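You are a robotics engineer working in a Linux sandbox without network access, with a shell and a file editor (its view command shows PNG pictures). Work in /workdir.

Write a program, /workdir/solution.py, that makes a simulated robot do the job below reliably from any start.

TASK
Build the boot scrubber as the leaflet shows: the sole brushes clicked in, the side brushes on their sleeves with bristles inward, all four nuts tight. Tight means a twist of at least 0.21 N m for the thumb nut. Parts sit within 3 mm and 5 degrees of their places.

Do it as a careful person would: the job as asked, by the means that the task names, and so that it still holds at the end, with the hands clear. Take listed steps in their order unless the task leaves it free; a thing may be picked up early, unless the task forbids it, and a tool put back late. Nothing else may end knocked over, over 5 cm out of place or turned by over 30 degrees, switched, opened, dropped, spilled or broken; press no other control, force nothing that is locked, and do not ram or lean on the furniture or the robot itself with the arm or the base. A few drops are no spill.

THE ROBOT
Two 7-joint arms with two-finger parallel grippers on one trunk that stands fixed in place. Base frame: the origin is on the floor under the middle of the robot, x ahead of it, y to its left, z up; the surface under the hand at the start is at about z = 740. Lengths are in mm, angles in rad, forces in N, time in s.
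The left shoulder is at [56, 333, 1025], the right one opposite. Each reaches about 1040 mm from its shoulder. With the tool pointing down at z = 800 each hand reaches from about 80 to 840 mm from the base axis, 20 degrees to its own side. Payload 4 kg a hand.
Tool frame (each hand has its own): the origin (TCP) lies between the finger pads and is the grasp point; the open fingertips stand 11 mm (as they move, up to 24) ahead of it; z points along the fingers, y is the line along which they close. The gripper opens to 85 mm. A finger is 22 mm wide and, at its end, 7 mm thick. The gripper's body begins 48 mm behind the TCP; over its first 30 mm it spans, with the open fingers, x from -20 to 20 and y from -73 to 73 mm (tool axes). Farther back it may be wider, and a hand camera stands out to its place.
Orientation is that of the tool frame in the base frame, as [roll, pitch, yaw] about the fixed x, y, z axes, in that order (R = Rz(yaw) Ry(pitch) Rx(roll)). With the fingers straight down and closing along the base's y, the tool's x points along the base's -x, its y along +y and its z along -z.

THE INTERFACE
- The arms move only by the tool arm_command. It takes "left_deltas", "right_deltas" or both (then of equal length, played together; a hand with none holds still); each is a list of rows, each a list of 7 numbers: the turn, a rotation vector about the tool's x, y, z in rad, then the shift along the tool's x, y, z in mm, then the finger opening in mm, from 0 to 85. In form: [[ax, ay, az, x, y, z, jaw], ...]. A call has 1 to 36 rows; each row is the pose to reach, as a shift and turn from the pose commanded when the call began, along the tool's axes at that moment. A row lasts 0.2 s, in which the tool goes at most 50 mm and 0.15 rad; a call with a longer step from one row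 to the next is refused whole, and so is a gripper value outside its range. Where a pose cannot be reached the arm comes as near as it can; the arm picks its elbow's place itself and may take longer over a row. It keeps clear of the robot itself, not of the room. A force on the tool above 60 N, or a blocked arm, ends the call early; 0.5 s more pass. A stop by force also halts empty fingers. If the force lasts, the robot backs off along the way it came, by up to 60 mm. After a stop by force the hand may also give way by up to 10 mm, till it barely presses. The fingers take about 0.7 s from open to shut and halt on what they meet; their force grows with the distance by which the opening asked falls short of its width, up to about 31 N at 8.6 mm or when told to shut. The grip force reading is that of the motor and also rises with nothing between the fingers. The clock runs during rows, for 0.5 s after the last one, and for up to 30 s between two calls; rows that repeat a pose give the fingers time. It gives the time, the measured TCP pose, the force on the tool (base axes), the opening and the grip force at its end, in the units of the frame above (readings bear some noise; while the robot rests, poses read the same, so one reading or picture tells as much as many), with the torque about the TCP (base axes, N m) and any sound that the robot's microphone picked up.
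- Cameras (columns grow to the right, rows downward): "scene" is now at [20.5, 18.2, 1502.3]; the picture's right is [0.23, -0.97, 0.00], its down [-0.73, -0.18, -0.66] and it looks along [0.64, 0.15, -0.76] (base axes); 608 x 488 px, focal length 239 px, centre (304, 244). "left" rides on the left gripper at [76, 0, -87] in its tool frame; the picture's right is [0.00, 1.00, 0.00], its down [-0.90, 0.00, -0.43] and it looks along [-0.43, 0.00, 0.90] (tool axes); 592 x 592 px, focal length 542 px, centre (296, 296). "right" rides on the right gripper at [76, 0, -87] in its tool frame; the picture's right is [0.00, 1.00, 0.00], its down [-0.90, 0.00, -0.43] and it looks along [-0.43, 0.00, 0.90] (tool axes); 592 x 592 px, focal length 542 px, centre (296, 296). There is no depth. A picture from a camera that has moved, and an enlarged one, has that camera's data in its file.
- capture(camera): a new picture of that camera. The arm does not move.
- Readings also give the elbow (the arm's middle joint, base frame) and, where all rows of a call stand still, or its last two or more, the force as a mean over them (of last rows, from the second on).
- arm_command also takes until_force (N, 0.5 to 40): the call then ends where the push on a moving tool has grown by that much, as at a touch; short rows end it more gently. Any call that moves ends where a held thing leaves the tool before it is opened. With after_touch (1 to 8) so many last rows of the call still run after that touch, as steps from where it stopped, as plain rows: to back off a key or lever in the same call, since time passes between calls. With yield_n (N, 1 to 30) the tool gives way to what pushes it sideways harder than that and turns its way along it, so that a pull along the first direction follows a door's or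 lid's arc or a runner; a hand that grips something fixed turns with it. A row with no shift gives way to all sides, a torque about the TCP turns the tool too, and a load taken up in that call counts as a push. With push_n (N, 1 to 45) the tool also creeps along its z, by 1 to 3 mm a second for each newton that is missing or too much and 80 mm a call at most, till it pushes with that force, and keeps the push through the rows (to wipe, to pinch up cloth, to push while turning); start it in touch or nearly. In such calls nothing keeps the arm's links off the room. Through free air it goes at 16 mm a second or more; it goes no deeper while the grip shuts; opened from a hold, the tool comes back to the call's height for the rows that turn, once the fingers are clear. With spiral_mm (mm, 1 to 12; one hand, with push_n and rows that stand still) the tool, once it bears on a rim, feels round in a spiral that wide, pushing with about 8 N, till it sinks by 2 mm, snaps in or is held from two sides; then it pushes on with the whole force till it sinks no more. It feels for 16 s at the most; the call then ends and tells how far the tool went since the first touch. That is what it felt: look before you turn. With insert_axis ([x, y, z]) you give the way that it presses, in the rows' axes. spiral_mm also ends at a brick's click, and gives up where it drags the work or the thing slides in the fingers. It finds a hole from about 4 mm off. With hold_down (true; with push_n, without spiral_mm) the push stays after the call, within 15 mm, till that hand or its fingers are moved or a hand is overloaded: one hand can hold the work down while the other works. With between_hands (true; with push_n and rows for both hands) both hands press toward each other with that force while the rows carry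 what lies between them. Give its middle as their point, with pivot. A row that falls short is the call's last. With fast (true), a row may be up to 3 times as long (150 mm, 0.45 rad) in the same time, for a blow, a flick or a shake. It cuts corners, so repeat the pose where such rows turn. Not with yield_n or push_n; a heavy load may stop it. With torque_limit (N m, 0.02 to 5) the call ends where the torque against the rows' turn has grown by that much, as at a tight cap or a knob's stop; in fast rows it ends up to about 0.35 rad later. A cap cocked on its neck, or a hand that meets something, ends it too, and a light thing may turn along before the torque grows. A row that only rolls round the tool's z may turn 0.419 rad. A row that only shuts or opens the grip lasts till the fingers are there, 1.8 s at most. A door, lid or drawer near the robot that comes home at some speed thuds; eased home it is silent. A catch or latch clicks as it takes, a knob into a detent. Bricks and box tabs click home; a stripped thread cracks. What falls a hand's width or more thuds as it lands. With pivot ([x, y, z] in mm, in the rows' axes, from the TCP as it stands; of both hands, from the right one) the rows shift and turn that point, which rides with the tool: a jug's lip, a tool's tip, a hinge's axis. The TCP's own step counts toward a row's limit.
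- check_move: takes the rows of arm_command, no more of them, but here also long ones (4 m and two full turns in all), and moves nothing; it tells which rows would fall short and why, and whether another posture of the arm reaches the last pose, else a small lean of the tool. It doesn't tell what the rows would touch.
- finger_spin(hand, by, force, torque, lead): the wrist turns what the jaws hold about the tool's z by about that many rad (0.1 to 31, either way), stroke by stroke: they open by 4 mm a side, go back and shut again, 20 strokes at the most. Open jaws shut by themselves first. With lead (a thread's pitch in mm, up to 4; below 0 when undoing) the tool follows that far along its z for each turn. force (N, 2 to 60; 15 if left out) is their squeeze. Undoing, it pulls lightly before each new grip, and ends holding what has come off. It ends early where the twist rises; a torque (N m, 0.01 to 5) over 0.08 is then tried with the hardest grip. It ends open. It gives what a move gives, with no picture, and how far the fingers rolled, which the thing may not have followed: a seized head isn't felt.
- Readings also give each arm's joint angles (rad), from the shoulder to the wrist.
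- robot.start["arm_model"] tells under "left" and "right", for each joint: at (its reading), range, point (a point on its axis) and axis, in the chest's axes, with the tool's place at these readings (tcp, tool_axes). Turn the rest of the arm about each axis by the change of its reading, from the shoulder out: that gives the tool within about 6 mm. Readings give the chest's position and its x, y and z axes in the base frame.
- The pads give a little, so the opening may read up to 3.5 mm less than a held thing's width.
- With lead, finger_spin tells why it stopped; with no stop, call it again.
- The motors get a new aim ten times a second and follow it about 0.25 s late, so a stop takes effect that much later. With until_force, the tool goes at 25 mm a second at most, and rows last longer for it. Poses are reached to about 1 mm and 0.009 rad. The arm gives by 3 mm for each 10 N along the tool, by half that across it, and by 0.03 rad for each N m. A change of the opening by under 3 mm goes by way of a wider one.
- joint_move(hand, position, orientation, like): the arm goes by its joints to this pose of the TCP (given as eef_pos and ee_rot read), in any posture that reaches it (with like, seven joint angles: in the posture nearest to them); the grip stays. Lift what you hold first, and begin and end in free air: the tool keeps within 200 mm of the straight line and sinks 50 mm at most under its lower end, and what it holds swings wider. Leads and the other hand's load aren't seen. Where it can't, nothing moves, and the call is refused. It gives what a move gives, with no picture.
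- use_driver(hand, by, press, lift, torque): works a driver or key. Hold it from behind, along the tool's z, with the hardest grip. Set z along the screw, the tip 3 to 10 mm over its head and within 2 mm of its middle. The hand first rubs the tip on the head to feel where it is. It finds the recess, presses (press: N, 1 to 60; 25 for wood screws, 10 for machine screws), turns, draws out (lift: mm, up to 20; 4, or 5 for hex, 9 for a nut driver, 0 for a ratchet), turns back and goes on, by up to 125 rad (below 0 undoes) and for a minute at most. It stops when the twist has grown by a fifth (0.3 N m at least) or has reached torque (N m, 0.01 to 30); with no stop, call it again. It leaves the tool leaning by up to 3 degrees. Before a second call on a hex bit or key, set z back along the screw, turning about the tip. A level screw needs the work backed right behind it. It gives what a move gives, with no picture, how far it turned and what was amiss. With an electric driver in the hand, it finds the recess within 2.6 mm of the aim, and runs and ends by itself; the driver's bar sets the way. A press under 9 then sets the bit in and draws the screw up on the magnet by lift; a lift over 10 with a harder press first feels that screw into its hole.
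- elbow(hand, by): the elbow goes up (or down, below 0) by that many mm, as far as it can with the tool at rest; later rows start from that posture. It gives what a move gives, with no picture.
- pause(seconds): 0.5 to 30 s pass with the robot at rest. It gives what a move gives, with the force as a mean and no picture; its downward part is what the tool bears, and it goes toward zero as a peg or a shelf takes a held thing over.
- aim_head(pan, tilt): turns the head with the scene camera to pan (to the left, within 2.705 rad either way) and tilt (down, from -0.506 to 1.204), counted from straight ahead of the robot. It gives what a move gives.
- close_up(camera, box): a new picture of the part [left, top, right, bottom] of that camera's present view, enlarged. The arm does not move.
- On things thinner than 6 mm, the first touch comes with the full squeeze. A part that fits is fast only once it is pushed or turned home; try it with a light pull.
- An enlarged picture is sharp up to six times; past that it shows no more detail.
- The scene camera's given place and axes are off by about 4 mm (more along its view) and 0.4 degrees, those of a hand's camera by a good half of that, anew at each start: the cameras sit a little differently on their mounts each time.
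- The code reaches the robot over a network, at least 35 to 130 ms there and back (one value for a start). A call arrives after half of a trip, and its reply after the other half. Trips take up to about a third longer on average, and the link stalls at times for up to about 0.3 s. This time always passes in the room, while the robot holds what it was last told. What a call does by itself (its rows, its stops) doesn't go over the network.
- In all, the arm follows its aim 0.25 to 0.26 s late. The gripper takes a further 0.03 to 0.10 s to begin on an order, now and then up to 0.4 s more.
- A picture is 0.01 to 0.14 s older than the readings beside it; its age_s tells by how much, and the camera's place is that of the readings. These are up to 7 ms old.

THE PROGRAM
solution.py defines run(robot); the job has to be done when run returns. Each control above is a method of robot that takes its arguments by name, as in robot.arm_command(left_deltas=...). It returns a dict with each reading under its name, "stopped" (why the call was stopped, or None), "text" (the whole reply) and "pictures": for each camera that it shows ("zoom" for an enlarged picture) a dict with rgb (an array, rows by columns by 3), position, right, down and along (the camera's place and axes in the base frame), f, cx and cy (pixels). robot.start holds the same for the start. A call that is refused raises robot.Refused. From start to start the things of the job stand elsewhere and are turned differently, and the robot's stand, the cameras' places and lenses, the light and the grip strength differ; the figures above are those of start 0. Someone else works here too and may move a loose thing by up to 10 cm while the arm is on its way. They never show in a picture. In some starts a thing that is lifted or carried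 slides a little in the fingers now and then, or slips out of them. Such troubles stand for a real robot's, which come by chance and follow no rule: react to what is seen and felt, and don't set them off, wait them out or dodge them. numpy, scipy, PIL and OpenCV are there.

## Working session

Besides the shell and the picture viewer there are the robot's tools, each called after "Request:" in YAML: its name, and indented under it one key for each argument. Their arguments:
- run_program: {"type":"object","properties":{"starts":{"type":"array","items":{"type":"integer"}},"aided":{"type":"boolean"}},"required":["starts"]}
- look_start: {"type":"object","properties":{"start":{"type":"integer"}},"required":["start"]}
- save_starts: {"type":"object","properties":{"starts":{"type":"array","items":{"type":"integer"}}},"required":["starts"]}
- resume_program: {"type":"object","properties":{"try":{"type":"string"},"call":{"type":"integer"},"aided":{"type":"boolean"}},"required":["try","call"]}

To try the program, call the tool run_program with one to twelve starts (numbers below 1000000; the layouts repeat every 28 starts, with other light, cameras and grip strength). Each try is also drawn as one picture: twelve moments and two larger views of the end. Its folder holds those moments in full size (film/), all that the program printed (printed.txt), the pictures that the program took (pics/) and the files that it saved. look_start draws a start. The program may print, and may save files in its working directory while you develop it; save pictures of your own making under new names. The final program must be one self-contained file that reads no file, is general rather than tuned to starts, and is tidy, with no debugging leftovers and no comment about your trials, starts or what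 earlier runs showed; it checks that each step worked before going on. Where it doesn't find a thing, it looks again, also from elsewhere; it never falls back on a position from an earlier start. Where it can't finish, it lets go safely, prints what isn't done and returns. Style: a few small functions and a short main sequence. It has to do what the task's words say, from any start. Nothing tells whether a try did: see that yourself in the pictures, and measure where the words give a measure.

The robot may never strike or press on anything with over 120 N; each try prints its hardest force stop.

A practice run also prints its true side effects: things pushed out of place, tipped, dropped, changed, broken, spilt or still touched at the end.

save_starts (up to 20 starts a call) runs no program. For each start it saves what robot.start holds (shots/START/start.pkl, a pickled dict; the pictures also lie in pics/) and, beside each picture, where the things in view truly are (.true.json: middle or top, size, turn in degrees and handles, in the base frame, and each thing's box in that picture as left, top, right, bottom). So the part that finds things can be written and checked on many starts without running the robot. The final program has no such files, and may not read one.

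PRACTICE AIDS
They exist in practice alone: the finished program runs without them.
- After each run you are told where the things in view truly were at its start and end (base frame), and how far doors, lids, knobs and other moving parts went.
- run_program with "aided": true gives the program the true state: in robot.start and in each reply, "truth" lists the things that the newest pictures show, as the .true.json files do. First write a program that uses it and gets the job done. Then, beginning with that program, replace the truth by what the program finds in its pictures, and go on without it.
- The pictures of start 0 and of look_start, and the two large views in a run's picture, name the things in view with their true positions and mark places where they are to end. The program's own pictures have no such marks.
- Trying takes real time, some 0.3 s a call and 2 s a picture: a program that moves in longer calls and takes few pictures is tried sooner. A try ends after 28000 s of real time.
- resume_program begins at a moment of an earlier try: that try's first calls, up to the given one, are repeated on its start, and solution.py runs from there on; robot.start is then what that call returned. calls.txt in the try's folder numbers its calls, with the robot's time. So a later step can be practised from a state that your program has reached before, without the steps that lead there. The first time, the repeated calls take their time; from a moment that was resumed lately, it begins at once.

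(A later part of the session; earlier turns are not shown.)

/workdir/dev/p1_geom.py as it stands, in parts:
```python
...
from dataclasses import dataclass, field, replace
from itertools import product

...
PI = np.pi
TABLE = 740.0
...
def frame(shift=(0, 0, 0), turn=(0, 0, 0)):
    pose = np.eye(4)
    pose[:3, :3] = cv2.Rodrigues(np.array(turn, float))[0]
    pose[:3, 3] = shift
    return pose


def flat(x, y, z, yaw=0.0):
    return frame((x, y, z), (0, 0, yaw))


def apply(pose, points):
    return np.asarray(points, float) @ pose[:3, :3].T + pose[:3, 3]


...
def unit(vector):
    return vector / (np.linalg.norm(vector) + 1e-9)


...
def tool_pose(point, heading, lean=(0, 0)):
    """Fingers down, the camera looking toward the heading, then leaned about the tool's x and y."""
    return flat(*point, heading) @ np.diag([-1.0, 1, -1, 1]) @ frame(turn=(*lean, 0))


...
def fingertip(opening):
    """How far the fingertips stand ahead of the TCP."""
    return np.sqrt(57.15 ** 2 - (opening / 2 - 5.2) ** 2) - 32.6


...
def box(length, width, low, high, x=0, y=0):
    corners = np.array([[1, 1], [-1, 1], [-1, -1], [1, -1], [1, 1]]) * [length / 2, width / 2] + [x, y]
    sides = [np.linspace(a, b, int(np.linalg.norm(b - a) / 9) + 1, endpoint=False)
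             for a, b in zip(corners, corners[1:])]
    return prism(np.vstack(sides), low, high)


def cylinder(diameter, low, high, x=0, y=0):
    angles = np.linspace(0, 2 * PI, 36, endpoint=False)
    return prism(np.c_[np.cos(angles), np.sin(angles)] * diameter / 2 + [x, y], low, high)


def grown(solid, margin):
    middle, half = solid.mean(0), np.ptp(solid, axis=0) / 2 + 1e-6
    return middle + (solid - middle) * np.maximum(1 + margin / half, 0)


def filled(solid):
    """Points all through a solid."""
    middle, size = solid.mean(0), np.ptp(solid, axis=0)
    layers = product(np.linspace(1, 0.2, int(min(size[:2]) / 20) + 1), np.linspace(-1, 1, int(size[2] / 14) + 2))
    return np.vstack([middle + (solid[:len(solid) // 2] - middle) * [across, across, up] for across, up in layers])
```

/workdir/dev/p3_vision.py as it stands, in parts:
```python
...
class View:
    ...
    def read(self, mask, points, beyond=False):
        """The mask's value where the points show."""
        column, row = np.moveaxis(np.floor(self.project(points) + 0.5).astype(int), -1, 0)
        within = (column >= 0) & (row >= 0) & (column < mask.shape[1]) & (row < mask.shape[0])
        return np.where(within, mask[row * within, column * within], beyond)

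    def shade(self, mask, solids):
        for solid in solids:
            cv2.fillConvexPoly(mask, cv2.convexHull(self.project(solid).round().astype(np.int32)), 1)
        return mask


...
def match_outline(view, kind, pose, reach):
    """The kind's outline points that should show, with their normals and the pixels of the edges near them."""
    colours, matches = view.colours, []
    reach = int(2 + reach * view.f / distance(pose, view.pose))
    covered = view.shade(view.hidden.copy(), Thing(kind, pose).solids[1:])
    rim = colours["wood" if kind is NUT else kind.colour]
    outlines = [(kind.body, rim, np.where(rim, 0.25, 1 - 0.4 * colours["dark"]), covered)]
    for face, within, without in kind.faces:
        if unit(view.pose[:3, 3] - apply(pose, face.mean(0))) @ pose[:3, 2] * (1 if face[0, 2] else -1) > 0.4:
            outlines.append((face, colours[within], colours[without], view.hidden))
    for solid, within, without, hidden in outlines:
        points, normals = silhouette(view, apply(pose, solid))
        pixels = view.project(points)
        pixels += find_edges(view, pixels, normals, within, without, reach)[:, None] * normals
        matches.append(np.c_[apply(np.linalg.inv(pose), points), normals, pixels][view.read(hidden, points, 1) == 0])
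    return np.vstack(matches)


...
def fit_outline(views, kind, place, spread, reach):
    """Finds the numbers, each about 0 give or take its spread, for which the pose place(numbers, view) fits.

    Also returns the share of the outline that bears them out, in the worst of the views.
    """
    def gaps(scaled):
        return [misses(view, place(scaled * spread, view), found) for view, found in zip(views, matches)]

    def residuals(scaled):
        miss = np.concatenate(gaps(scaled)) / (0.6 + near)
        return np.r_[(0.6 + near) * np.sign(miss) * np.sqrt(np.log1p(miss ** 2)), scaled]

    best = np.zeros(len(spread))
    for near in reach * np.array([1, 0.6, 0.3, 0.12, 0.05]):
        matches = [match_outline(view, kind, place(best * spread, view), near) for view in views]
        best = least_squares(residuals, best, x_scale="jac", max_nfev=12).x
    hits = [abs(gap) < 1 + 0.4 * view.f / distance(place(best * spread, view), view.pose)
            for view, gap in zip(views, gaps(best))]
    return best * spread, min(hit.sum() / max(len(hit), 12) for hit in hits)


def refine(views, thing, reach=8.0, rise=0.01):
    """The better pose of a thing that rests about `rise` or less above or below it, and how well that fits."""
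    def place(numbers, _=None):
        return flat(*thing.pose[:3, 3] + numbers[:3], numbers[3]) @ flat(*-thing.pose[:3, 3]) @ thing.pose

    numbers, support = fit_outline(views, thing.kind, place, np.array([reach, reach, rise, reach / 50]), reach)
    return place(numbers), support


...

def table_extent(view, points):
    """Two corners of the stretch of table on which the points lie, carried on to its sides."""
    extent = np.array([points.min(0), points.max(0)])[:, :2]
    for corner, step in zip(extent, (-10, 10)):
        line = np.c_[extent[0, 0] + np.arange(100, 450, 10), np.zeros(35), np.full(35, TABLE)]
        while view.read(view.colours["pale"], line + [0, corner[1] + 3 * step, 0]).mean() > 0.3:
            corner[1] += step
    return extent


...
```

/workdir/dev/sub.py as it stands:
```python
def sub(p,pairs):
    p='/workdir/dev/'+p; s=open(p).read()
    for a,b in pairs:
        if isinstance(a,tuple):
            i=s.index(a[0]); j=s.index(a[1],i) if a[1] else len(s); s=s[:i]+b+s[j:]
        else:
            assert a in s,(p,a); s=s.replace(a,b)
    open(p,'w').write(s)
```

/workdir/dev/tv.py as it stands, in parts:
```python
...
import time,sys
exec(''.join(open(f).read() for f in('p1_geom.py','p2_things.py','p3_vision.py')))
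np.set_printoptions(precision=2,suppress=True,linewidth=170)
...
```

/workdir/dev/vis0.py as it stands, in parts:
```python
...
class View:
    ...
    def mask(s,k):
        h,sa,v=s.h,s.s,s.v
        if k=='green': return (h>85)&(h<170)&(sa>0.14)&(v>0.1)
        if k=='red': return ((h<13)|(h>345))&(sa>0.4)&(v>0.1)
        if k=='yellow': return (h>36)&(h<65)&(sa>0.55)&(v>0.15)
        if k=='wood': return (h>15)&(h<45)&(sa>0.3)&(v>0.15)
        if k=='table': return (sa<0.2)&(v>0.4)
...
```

View /workdir/pics/t.png

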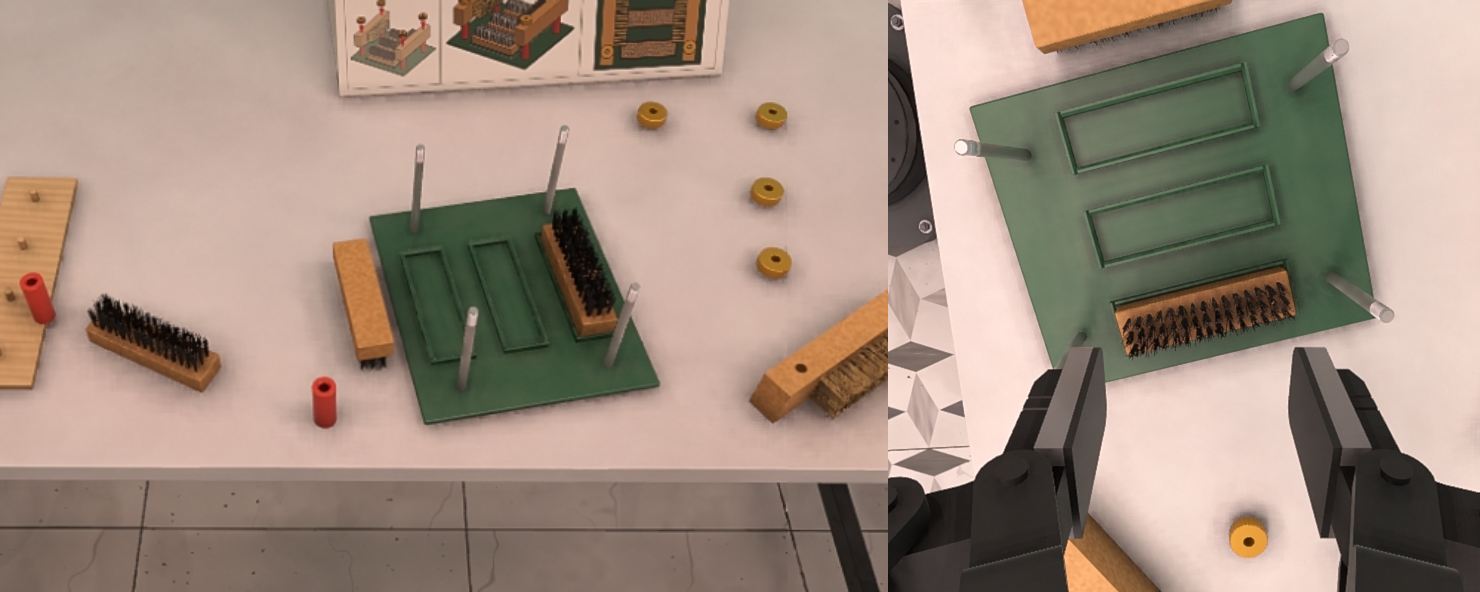

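```bash
cd /workdir; cp -r dev /tmp/dev_bak_013
cat > dev/p2_things.py <<'E'


# ---------------------------------------------------------------- the things

@dataclass(eq=False)
class Hold:
    """A way to grip a thing."""
    cost: float
    tool: np.ndarray    # in the thing's frame
    width: float
    opening: float
    plain: bool         # fit for putting the thing into its place


@dataclass(eq=False)
class Kind:
    name: str
    body: np.ndarray
    colour: str
    marks: list = field(default_factory=list)      # (points, colour) that tell it from other things
    faces: list = field(default_factory=list)      # (outline on its top or foot, colour within, colour without)
    bristles: list = field(default_factory=list)
    bulk: list = field(default_factory=list)       # further solids to keep clear of
    rests: list = field(default_factory=lambda: [np.eye(4)])    # ways to lie on the table, the most useful first
    twins: list = field(default_factory=lambda: [np.eye(4)])    # turns that leave it as it is
    holds: list = field(default_factory=list)
    entry: float = 0                               # height over its seat at which it first meets its place
    let_go: float = 0                              # height over its seat at which it is let go

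    def __post_init__(self):
        self.cloud = np.vstack([filled(solid) for solid in (self.body, *self.bristles, *self.bulk)])
        self.footprint = self.cloud[np.unique((self.cloud / 12).round(), axis=0, return_index=True)[1]]
        self.size = np.ptp(self.body, axis=0).max()
        self.grain = np.clip(self.size / 30, 3.5, 8)
        self.holds.sort(key=lambda hold: hold.cost)

    def holds_for(self, rank):
        """The holds in which it can be put down in that rest."""
        def suits(tool):
            return tool[2, 2] < -0.5 and abs(tool[2, 1]) < 0.45

        return [hold for hold in self.holds if any(suits(self.rests[rank] @ twin @ hold.tool) for twin in self.twins)]

    def turns(self, rest, step):
        """The rest, turned on the table in every way that makes a difference."""
        def same(yaw):
            return any(abs(rest @ twin - flat(0, 0, 0, yaw) @ rest)[:3, :3].max() < 0.01 for twin in self.twins)

        period = next(yaw for yaw in (PI / 8, PI, 2 * PI) if same(yaw))
        return [flat(0, 0, 0, yaw) @ rest for yaw in (np.arange(0, period, step) if period > 1 else [0])]


@dataclass(eq=False)
class Thing:
    kind: Kind
    pose: np.ndarray

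    @property
    def cloud(self):
        return apply(self.pose, self.kind.cloud)

    @property
    def solids(self):
        return [apply(self.pose, solid) for solid in (self.kind.body, *self.kind.bristles)]

    @property
    def middle(self):
        return apply(self.pose, self.kind.body.mean(0))


def holes(diameter, height, colour, spots=((0, 0),)):
    return [(cylinder(diameter, z, z, *spot), "any", colour) for z in (0, height) for spot in spots]


def holds(width, heights, pitches=(0,), headings=(0,), shifts=(0,), rolls=(0,), rest=None):
    """Grips with the fingertips at those heights over the table, and so far from the middle toward the camera."""
    found = []
    for height, heading, shift, pitch, roll in product(heights, headings, shifts, np.radians(pitches), np.radians(rolls)):
        opening = width * np.cos(roll) + 45 * abs(np.sin(roll)) + 13
        lowest = 3 + 11 * abs(np.sin(pitch)) + (opening / 2 + 7) * abs(np.sin(roll))
        tool = (flat(0, 0, 0, heading) @ frame((-shift, 0, max(height, lowest)), (roll, 0, 0))
                @ tool_pose((0, 0, 0), 0, (0, pitch)) @ frame((0, 0, -fingertip(width))))
        cost = 5 * abs(pitch) + 10 * abs(roll) + abs(shift) / 20 + abs(height - heights[0]) / 3
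        plain = rest is None and pitch == roll == 0 and shift >= 0 and height == heights[0]
        found.append(Hold(cost, tool if rest is None else np.linalg.inv(rest) @ tool, width, opening, plain))
    return found


HALF_TURN = [np.eye(4), flat(0, 0, 0, PI)]
ALL_ROUND = [flat(0, 0, 0, yaw) for yaw in np.arange(16) * PI / 8]
LEANS = dict(pitches=(0, 12, 24, 36, 48), rolls=(0, -8, 8, -16, 16, -24, 24), shifts=(0, -25, 25))
FALLEN = dict(pitches=(0, 24, 45), headings=(0, PI), shifts=(0, -25, 25, -40))
POSTS = list(product((-92, 92), (-66, 66)))

PLATE = Kind("plate", box(240, 210, 0, 7), "green", twins=HALF_TURN,
             bulk=[box(130, 174, 9, 15)] + [cylinder(8, 9, 119, x, y) for x, y in POSTS])
FRAME = Kind("frame", box(127, 39, 9, 15), "green", twins=HALF_TURN, holds=holds(39, [11], (0, 12, 24)))
BOARD = Kind("peg board", box(246, 68, 0, 6), "wood", twins=HALF_TURN, bulk=[box(195, 8, 8, 24)])
# The leaflet is known by its dark picture of the scrubber from above.
LEAFLET = Kind("leaflet", box(118, 103, 0, 0, 128, 64.5), "ink", bulk=[box(420, 297, -15, 0, 0, 148)],
               marks=[(np.vstack([box(36, 1, 0, 0, 128, y) for y in (48, 81)]), "green"),
                      (np.vstack([box(1, 70, 0, 0, x, 64.5) for x in (83, 173)]), "wood")],
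               rests=[frame(turn=(1.1, 0, 0))])

# A part that has fallen over is righted by way of its second rest: on its end or edge.
SOLE_RESTS = [np.eye(4), frame((-22.5, 0, 60), (0, PI / 2, 0)), frame((0, 22.5, 16), (PI / 2, 0, 0)), frame((0, 0, 45), (PI, 0, 0))]
SOLE = Kind("sole brush", box(119.5, 31.7, 0.3, 19.7), "wood", bristles=[box(110, 25, 20, 45)], entry=7,
            marks=[(box(96, 12, 32, 38), "dark"), (box(96, 16, 0, 2), "wood")], rests=SOLE_RESTS, twins=HALF_TURN,
            holds=holds(32, (10, 15), **LEANS) + holds(45, (10, 18), **FALLEN, rest=SOLE_RESTS[2])
            + holds(32, (24, 32), **FALLEN, rest=SOLE_RESTS[3]))

SLEEVE_RESTS = [np.eye(4), frame((-25, 0, 10), (0, PI / 2, 0))]
SLEEVE = Kind("sleeve", cylinder(19.9, 0.4, 49.6), "red", faces=holes(9.4, 49, "red"), entry=110, let_go=9.5,
              rests=SLEEVE_RESTS, twins=ALL_ROUND + [frame((0, 0, 50), (0, PI, 0)) @ twin for twin in ALL_ROUND],
              holds=holds(20, [36], (0, 15, 30)) + holds(20, (30, 22), (45, 55, -45, -55))
              + holds(20, (4, 8), shifts=(0, -15, 15), rest=SLEEVE_RESTS[1])
              + holds(50, (4, 10), headings=[PI / 2], rest=SLEEVE_RESTS[1]))

SIDE_RESTS = [np.eye(4), frame((-22, 0, 95), (0, PI / 2, 0)), frame((0, 22, 28), (PI / 2, 0, 0)), frame((0, -22, 28), (-PI / 2, 0, 0))]
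SIDE = Kind("side brush", box(190, 28, 0, 44, y=-14), "wood", bristles=[box(108, 28, 6, 38, y=14)], entry=60,
            marks=[(box(90, 10, 18, 26, y=14), "ink"), (box(180, 18, 44, 44, y=-14), "wood")],
            faces=[(box(190, 28, 44, 44, y=-14), "wood", "any"), *holes(10, 44, "wood", ((-66, -14), (66, -14)))],
            rests=SIDE_RESTS, twins=[np.eye(4), frame((0, 0, 44), (0, PI, 0))],
            holds=holds(56, (22, 30), headings=(0, PI), **LEANS) + holds(44, (12, 20), **FALLEN, rest=SIDE_RESTS[2])
            + holds(44, (34, 42), **FALLEN, rest=SIDE_RESTS[3]))

NUT_RESTS = [np.eye(4), frame((-10, 0, 15), (0, PI / 2, 0)), frame((0, 0, 16), (PI, 0, 0))]
NUT = Kind("nut", cylinder(29.4, 4.5, 15.8), "yellow", bulk=[cylinder(16, 0, 4.5)], entry=16, let_go=7.5,
           faces=[(cylinder(29.2, 16, 16), "yellow", "any"), (cylinder(16, 0, 0), "yellow", "any"), *holes(9, 16, "yellow")],
           rests=NUT_RESTS, twins=ALL_ROUND,
           holds=holds(30, (4, 9, 12), (0, 12, 24)) + holds(30, [4], (36, 45), shifts=[4])
           + holds(30, (3, 7), rest=NUT_RESTS[2]) + holds(30, [3], [45], shifts=[4], rest=NUT_RESTS[2]))

# Where the parts belong, in the plate's frame and in the leaflet's order.
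PLACES = ([Thing(SOLE, flat(0, y, 9)) for y in (-66, 0, 66)] + [Thing(SLEEVE, flat(x, y, 9)) for x, y in POSTS]
          + [Thing(SIDE, flat(78 * side, 0, 59, side * PI / 2)) for side in (-1, 1)]
          + [Thing(NUT, flat(x, y, 103)) for x, y in POSTS])
E
python - <<'E'
exec(open('/workdir/dev/sub.py').read())
sub('p1_geom.py',[("from itertools import product","from itertools import islice, product")])
sub('p3_vision.py',[
("(1 if face[0, 2] else -1)","(1 if face[0, 2] else -1)"),
("    Also returns the share of the outline that bears them out, in the worst of the views.","    Also returns the share of the outline that bears them out in the worst view (of four or more, the second worst)."),
("    return best * spread, min(hit.sum() / max(len(hit), 12) for hit in hits)","    return best * spread, sorted(hit.sum() / max(len(hit), 12) for hit in hits)[len(hits) // 4]"),
(("def refine(","def table_extent"),'''def refine(views, thing, reach=8.0, rise=0.01, tilt=1e-5):
    """The better pose of a thing that may be about so much off sideways, upward and in tilt, and how well that fits."""
    def place(numbers, _=None):
        return frame(thing.middle + numbers[:3], numbers[3:]) @ flat(*-thing.middle) @ thing.pose

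    numbers, support = fit_outline(views, thing.kind, place, np.array([reach, reach, rise, tilt, tilt, reach / 50]), reach)
    return place(numbers), support


def candidates(views, kind, turns, middles):
    """Poses, each one of the turns about one of the middles, at which the kind's colours show; the likeliest first."""
    def share(colour, points, beyond=False):
        return np.mean([view.read(mask[colour], points, beyond) for view, mask in zip(views, masks)], axis=(0, -1))

    masks = [dict(colours, own=colours[kind.colour] | (colours["dark"] | colours["wood"]) & bool(kind.bristles),
                  new=colours[kind.colour] & (view.hidden == 0)) for view in views for colours in [view.colours]]
    toward = unit(sum(unit(view.pose[:3, 3] - middles.mean(0)) for view in views))
    middles, centre, ranked = middles[share("own", middles[:, None]) > 0.7], kind.body.mean(0), []
    middles = middles[share("new", middles[:, None] + grown(kind.body, -2)[::8] - centre) > 0] if len(views) > 1 else middles
    for turn in turns:
        spots, score = middles - apply(turn, centre), np.ones(len(middles))
        for points, colour in [*kind.marks, (grown(kind.body, -kind.grain), "own")]:
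            if np.sign(round(points[:, 2].mean() - centre[2])) * turn[:3, 2] @ toward > -0.3:
                score = score * share(colour, spots[:, None] + apply(turn, points[::len(points) // 24 + 1]))
                spots, score = spots[score > 0.5], score[score > 0.5]
        alone = 1 - share("own", spots[:, None] + apply(turn, grown(kind.body, kind.grain)), True)
        ranks = score ** 2 * alone * np.minimum(4 * share("new", spots[:, None] + apply(turn, grown(kind.body, -2))), 1)
        ranked += [(rank, spot, turn) for rank, spot in zip(ranks, spots) if rank > 0.12]
    ranked.sort(key=lambda entry: -entry[0])
    return np.array([flat(*spot) @ turn for _, spot, turn in ranked[:20000]]).reshape(-1, 4, 4)


def fits(views, kind, poses, tries, **slack):
    """(support, thing) for the first so many of the poses that differ, each refined."""
    found, marks = [], np.c_[kind.body[::len(kind.body) // 4], np.ones(4)].T
    while len(poses) and len(found) < tries:
        pose, support = refine(views, Thing(kind, poses[0]), **slack)
        found.append((support, Thing(kind, pose)))
        taken = views[0].shade(np.zeros_like(views[0].hidden), [apply(pose, kind.body)] * int(support > 0.85))
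        unlike = np.min([abs((poses - poses[0] @ twin) @ marks).max(axis=(1, 2)) for twin in kind.twins], axis=0)
        poses = poses[(unlike > 12 + kind.size / 12) & (views[0].read(taken, (poses @ marks.mean(1))[:, :3]) == 0)]
    return found


def detect(view, kind, area, count, rise, expected=()):
    """Up to so many things of a kind on the table within the area (two corners), the surest first."""
    ranked = [(support + 0.02, thing) for pose in expected for support, thing in fits([view], kind, pose[None], 1, rise=rise)]
    for rank, rest in enumerate(kind.rests):
        level = TABLE + apply(rest, kind.body.mean(0))[2]
        grid = np.mgrid[area[0][0]:area[1][0]:kind.grain, area[0][1]:area[1][1]:kind.grain, level:level + 1].reshape(3, -1).T
        poses = candidates([view], kind, kind.turns(rest, 0.2 if kind.size < 60 else 0.09), grid)
        ranked += [(support - 0.04 * (rank > 0), thing) for support, thing in fits([view], kind, poses, count + 4, rise=rise)]
    found, taken = [], view.hidden.copy()
    for support, thing in sorted(ranked, key=lambda fit: -fit[0]):
        if support > 0.62 and not view.read(taken, thing.middle, 1):
            found.append(thing)
            view.shade(taken, thing.solids[:1])
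    return found[:count]


def detect_stray(views, kind, spot, obstacles):
    """A thing of this kind near the spot that lies on anything and in any way, or None."""
    grid = np.mgrid[-200:200:kind.grain, -200:200:kind.grain, 8:135:6].reshape(3, -1).T + [*spot[:2], TABLE]
    grid = grid[KDTree(obstacles).query(grid, distance_upper_bound=7)[0] > 7]
    rests = [frame(turn=(0, pitch, 0)) @ frame(turn=(roll, 0, 0))
             for pitch in np.radians([0, -18, 18, -36, 36] if kind.bristles else [0])
             for roll in np.arange(0, 2 * PI, PI / 4 if kind.bristles else PI / 8)]
    poses = candidates(views, kind, [flat(0, 0, 0, yaw) @ rest for yaw in np.arange(0, PI, 0.15) for rest in rests], grid)
    support, thing = max(fits(views, kind, poses, 16, rise=8, tilt=0.3), key=lambda fit: fit[0], default=(0, None))
    return thing if support > 0.6 else None


'''),
])
E
cat dev/tv.py | head -40; cat dev/tp.py dev/tpa.sh
```

```text
from util import load,sheet
import time,sys
exec(''.join(open(f).read() for f in('p1_geom.py','p2_things.py','p3_vision.py')))
np.set_printoptions(precision=2,suppress=True,linewidth=170)
class Fake:
    def __init__(s,S): s.S=S; s.i=0
    def capture(s,camera): return {'pictures':{'scene':s.S[0]['pic']}}
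    def close_up(s,camera,box):
        s.i+=1; return {'pictures':{'zoom':s.S[[0,1,3,2][s.i]]['pic']}}
NAMES={'plate':'scrubber plate','leaflet':'leaflet','sole brush':'sole brush','sleeve':'spacer sleeve','side brush':'side brush','nut':'thumb nut','peg board':'x'}
def draw(im,view,th,col):
    for s in [th.kind.body]+th.kind.bristles:
        cv2.polylines(im,[cv2.convexHull((view.project(apply(th.pose,s))*16).astype(np.int32))],True,col,1,cv2.LINE_AA,4)
if __name__=='__main__':
  ims=[]
  for st in (4,7,13,17,20,26):
    S=load(f'008_start{st}'); view=survey_view(Fake(S)); im=(view.rgb*200).clip(0,255).astype(np.uint8).copy()
    for kind in (PLATE,LEAFLET,BOARD,SIDE,SOLE,SLEEVE,NUT):
        t0=time.time(); F=detect(view,kind,((250,-720),(1050,720)),{SIDE:2,SOLE:3,SLEEVE:4,NUT:4}.get(kind,1)); out=[]
        for pose,sup in DEBUG:
            th=Thing(kind,pose); sel=any(f.pose is pose for f in F)
            c=apply(th.pose,(0,0,25) if kind is SLEEVE else (0,0,0))
            if kind is LEAFLET: c=c+96*unit(th.pose[:3,1]*[1,1,0])
            T=[t for s in S for t in s['truth'] if t['name']==NAMES[kind.name]]
            e=min([np.hypot(*(c-t['centre'])[:2]) for t in T],default=-1)
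            out.append(f'{sup:.2f}/{e:.0f}'+'*'*sel+'L'*int(pose[2,2]<.3)); sel and draw(im,view,th,(0,0,255))
        print(st,kind.name,f'{time.time()-t0:.1f}s',' '.join(out))
    b=view.project(np.array([[950,0,900],[300,0,740.]]))[:,1].astype(int); ims.append(im[max(b[0],0):b[1],250:1330])
  sheet(ims,'a',2,0.9)
"""offline planning test on the 28 true layouts"""
import json,pickle,time,sys
exec(''.join(open(f'/workdir/dev/{f}.py').read() for f in('p1_geom','p2_things','p3_vision','p4_arm','p5_plan','p6_job')))
np.set_printoptions(precision=0,suppress=True)
KN={'scrubber plate':PLATE,'leaflet':LEAFLET,'sole brush':SOLE,'spacer sleeve':SLEEVE,'side brush':SIDE,'thumb nut':NUT}
class R: Refused=KeyError
def make(s):
    r=R(); r.start=pickle.load(open(f'/workdir/shots/{s}/start.pkl','rb')); job=Job(r); th={}
    for c in ['scene','left','right']:
        for t in json.load(open(f'/workdir/shots/{s}/pics/000_{c}.true.json'))['things']: th[(t['name'],tuple(t['centre']))]=t
    for t in th.values():
        k=KN[t['name']]; p=flat(*t['centre'][:2],t['foot_top_z'][0],np.radians(t['yaw']+t['tilt'])*(not k.round or t['tilt']>0))
        if t['tilt']: p[2,3]=740
        if t['tilt']: p=p@k.rests[1]
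        if k is LEAFLET: job.fixtures.append(Thing(k,p@flat(0,-96,0)@k.rests[0]))
        elif k is PLATE: job.plate=Thing(k,p)
        else: job.loose.append(Thing(k,p))
    pic=r.start['pictures']['scene']; v=View(pic,camera_pose(pic))
    job.fixtures+=detect(v,BOARD,((300,200),(700,650)),1,.1)
    job.extent=table_extent(v,job.obstacles()); job.nb=len(job.fixtures)
    return job
out=[]
def lean(g): h,l=heading_and_lean(g.hold.tool); return '' if abs(l).max()<.01 else str(np.degrees(l))
def take(job,thing,g): job.loose.remove(thing); out.append(g.arm.side[0].upper()+lean(g)); return True
def set_down(job,spot,g): job.loose.append(spot); out[-1]+=f'->{spot.kind.name[:4]}{spot.pose[:2,3]}'
def insert(job,place,g): out[-1]+=':'+place.kind.name[:2]
def confirm(job,place,arm): job.filled.append(place)
def bring_plate_near(job):
    shift,in_way=pull_plan(job); swept=[job.plate.cloud + share * shift[:3, 3] for share in (0.5, 1, 1.2)]
    if in_way:
        if not any(relay(job,t,keep_free=swept) for t in in_way): raise Trouble('way')
        return
    job.plate.pose=shift@job.plate.pose; out.append(f'PULL{shift[:2,3]}')
if __name__=='__main__':
  for s in map(int,sys.argv[1:]) if sys.argv[1:] else range(28):
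    job=make(s); out.clear(); t=time.time()
    try:
        for kind in (SOLE,SLEEVE,SIDE,NUT):
            for _ in range(20):
                if job.open_places(kind) and any(t.kind is kind for t in job.loose): advance(job,kind)
    except Trouble as e: out.append(f'TROUBLE {e}')
    print(s,f'{time.time()-t:.0f}s',job.nb,job.extent[:,1],*out,flush=True)
#!/bin/sh
cd /workdir; (python dev/tp.py $(seq 0 13) > /tmp/a.txt 2>&1 & python dev/tp.py $(seq 14 27) > /tmp/b.txt 2>&1; wait); cat /tmp/a.txt /tmp/b.txt | sed 's/\. */ /g; s/\[ */[/g; s/ \]/]/g; s/ [LR]:[a-z][a-z]/./g' > /tmp/plans.txt
```

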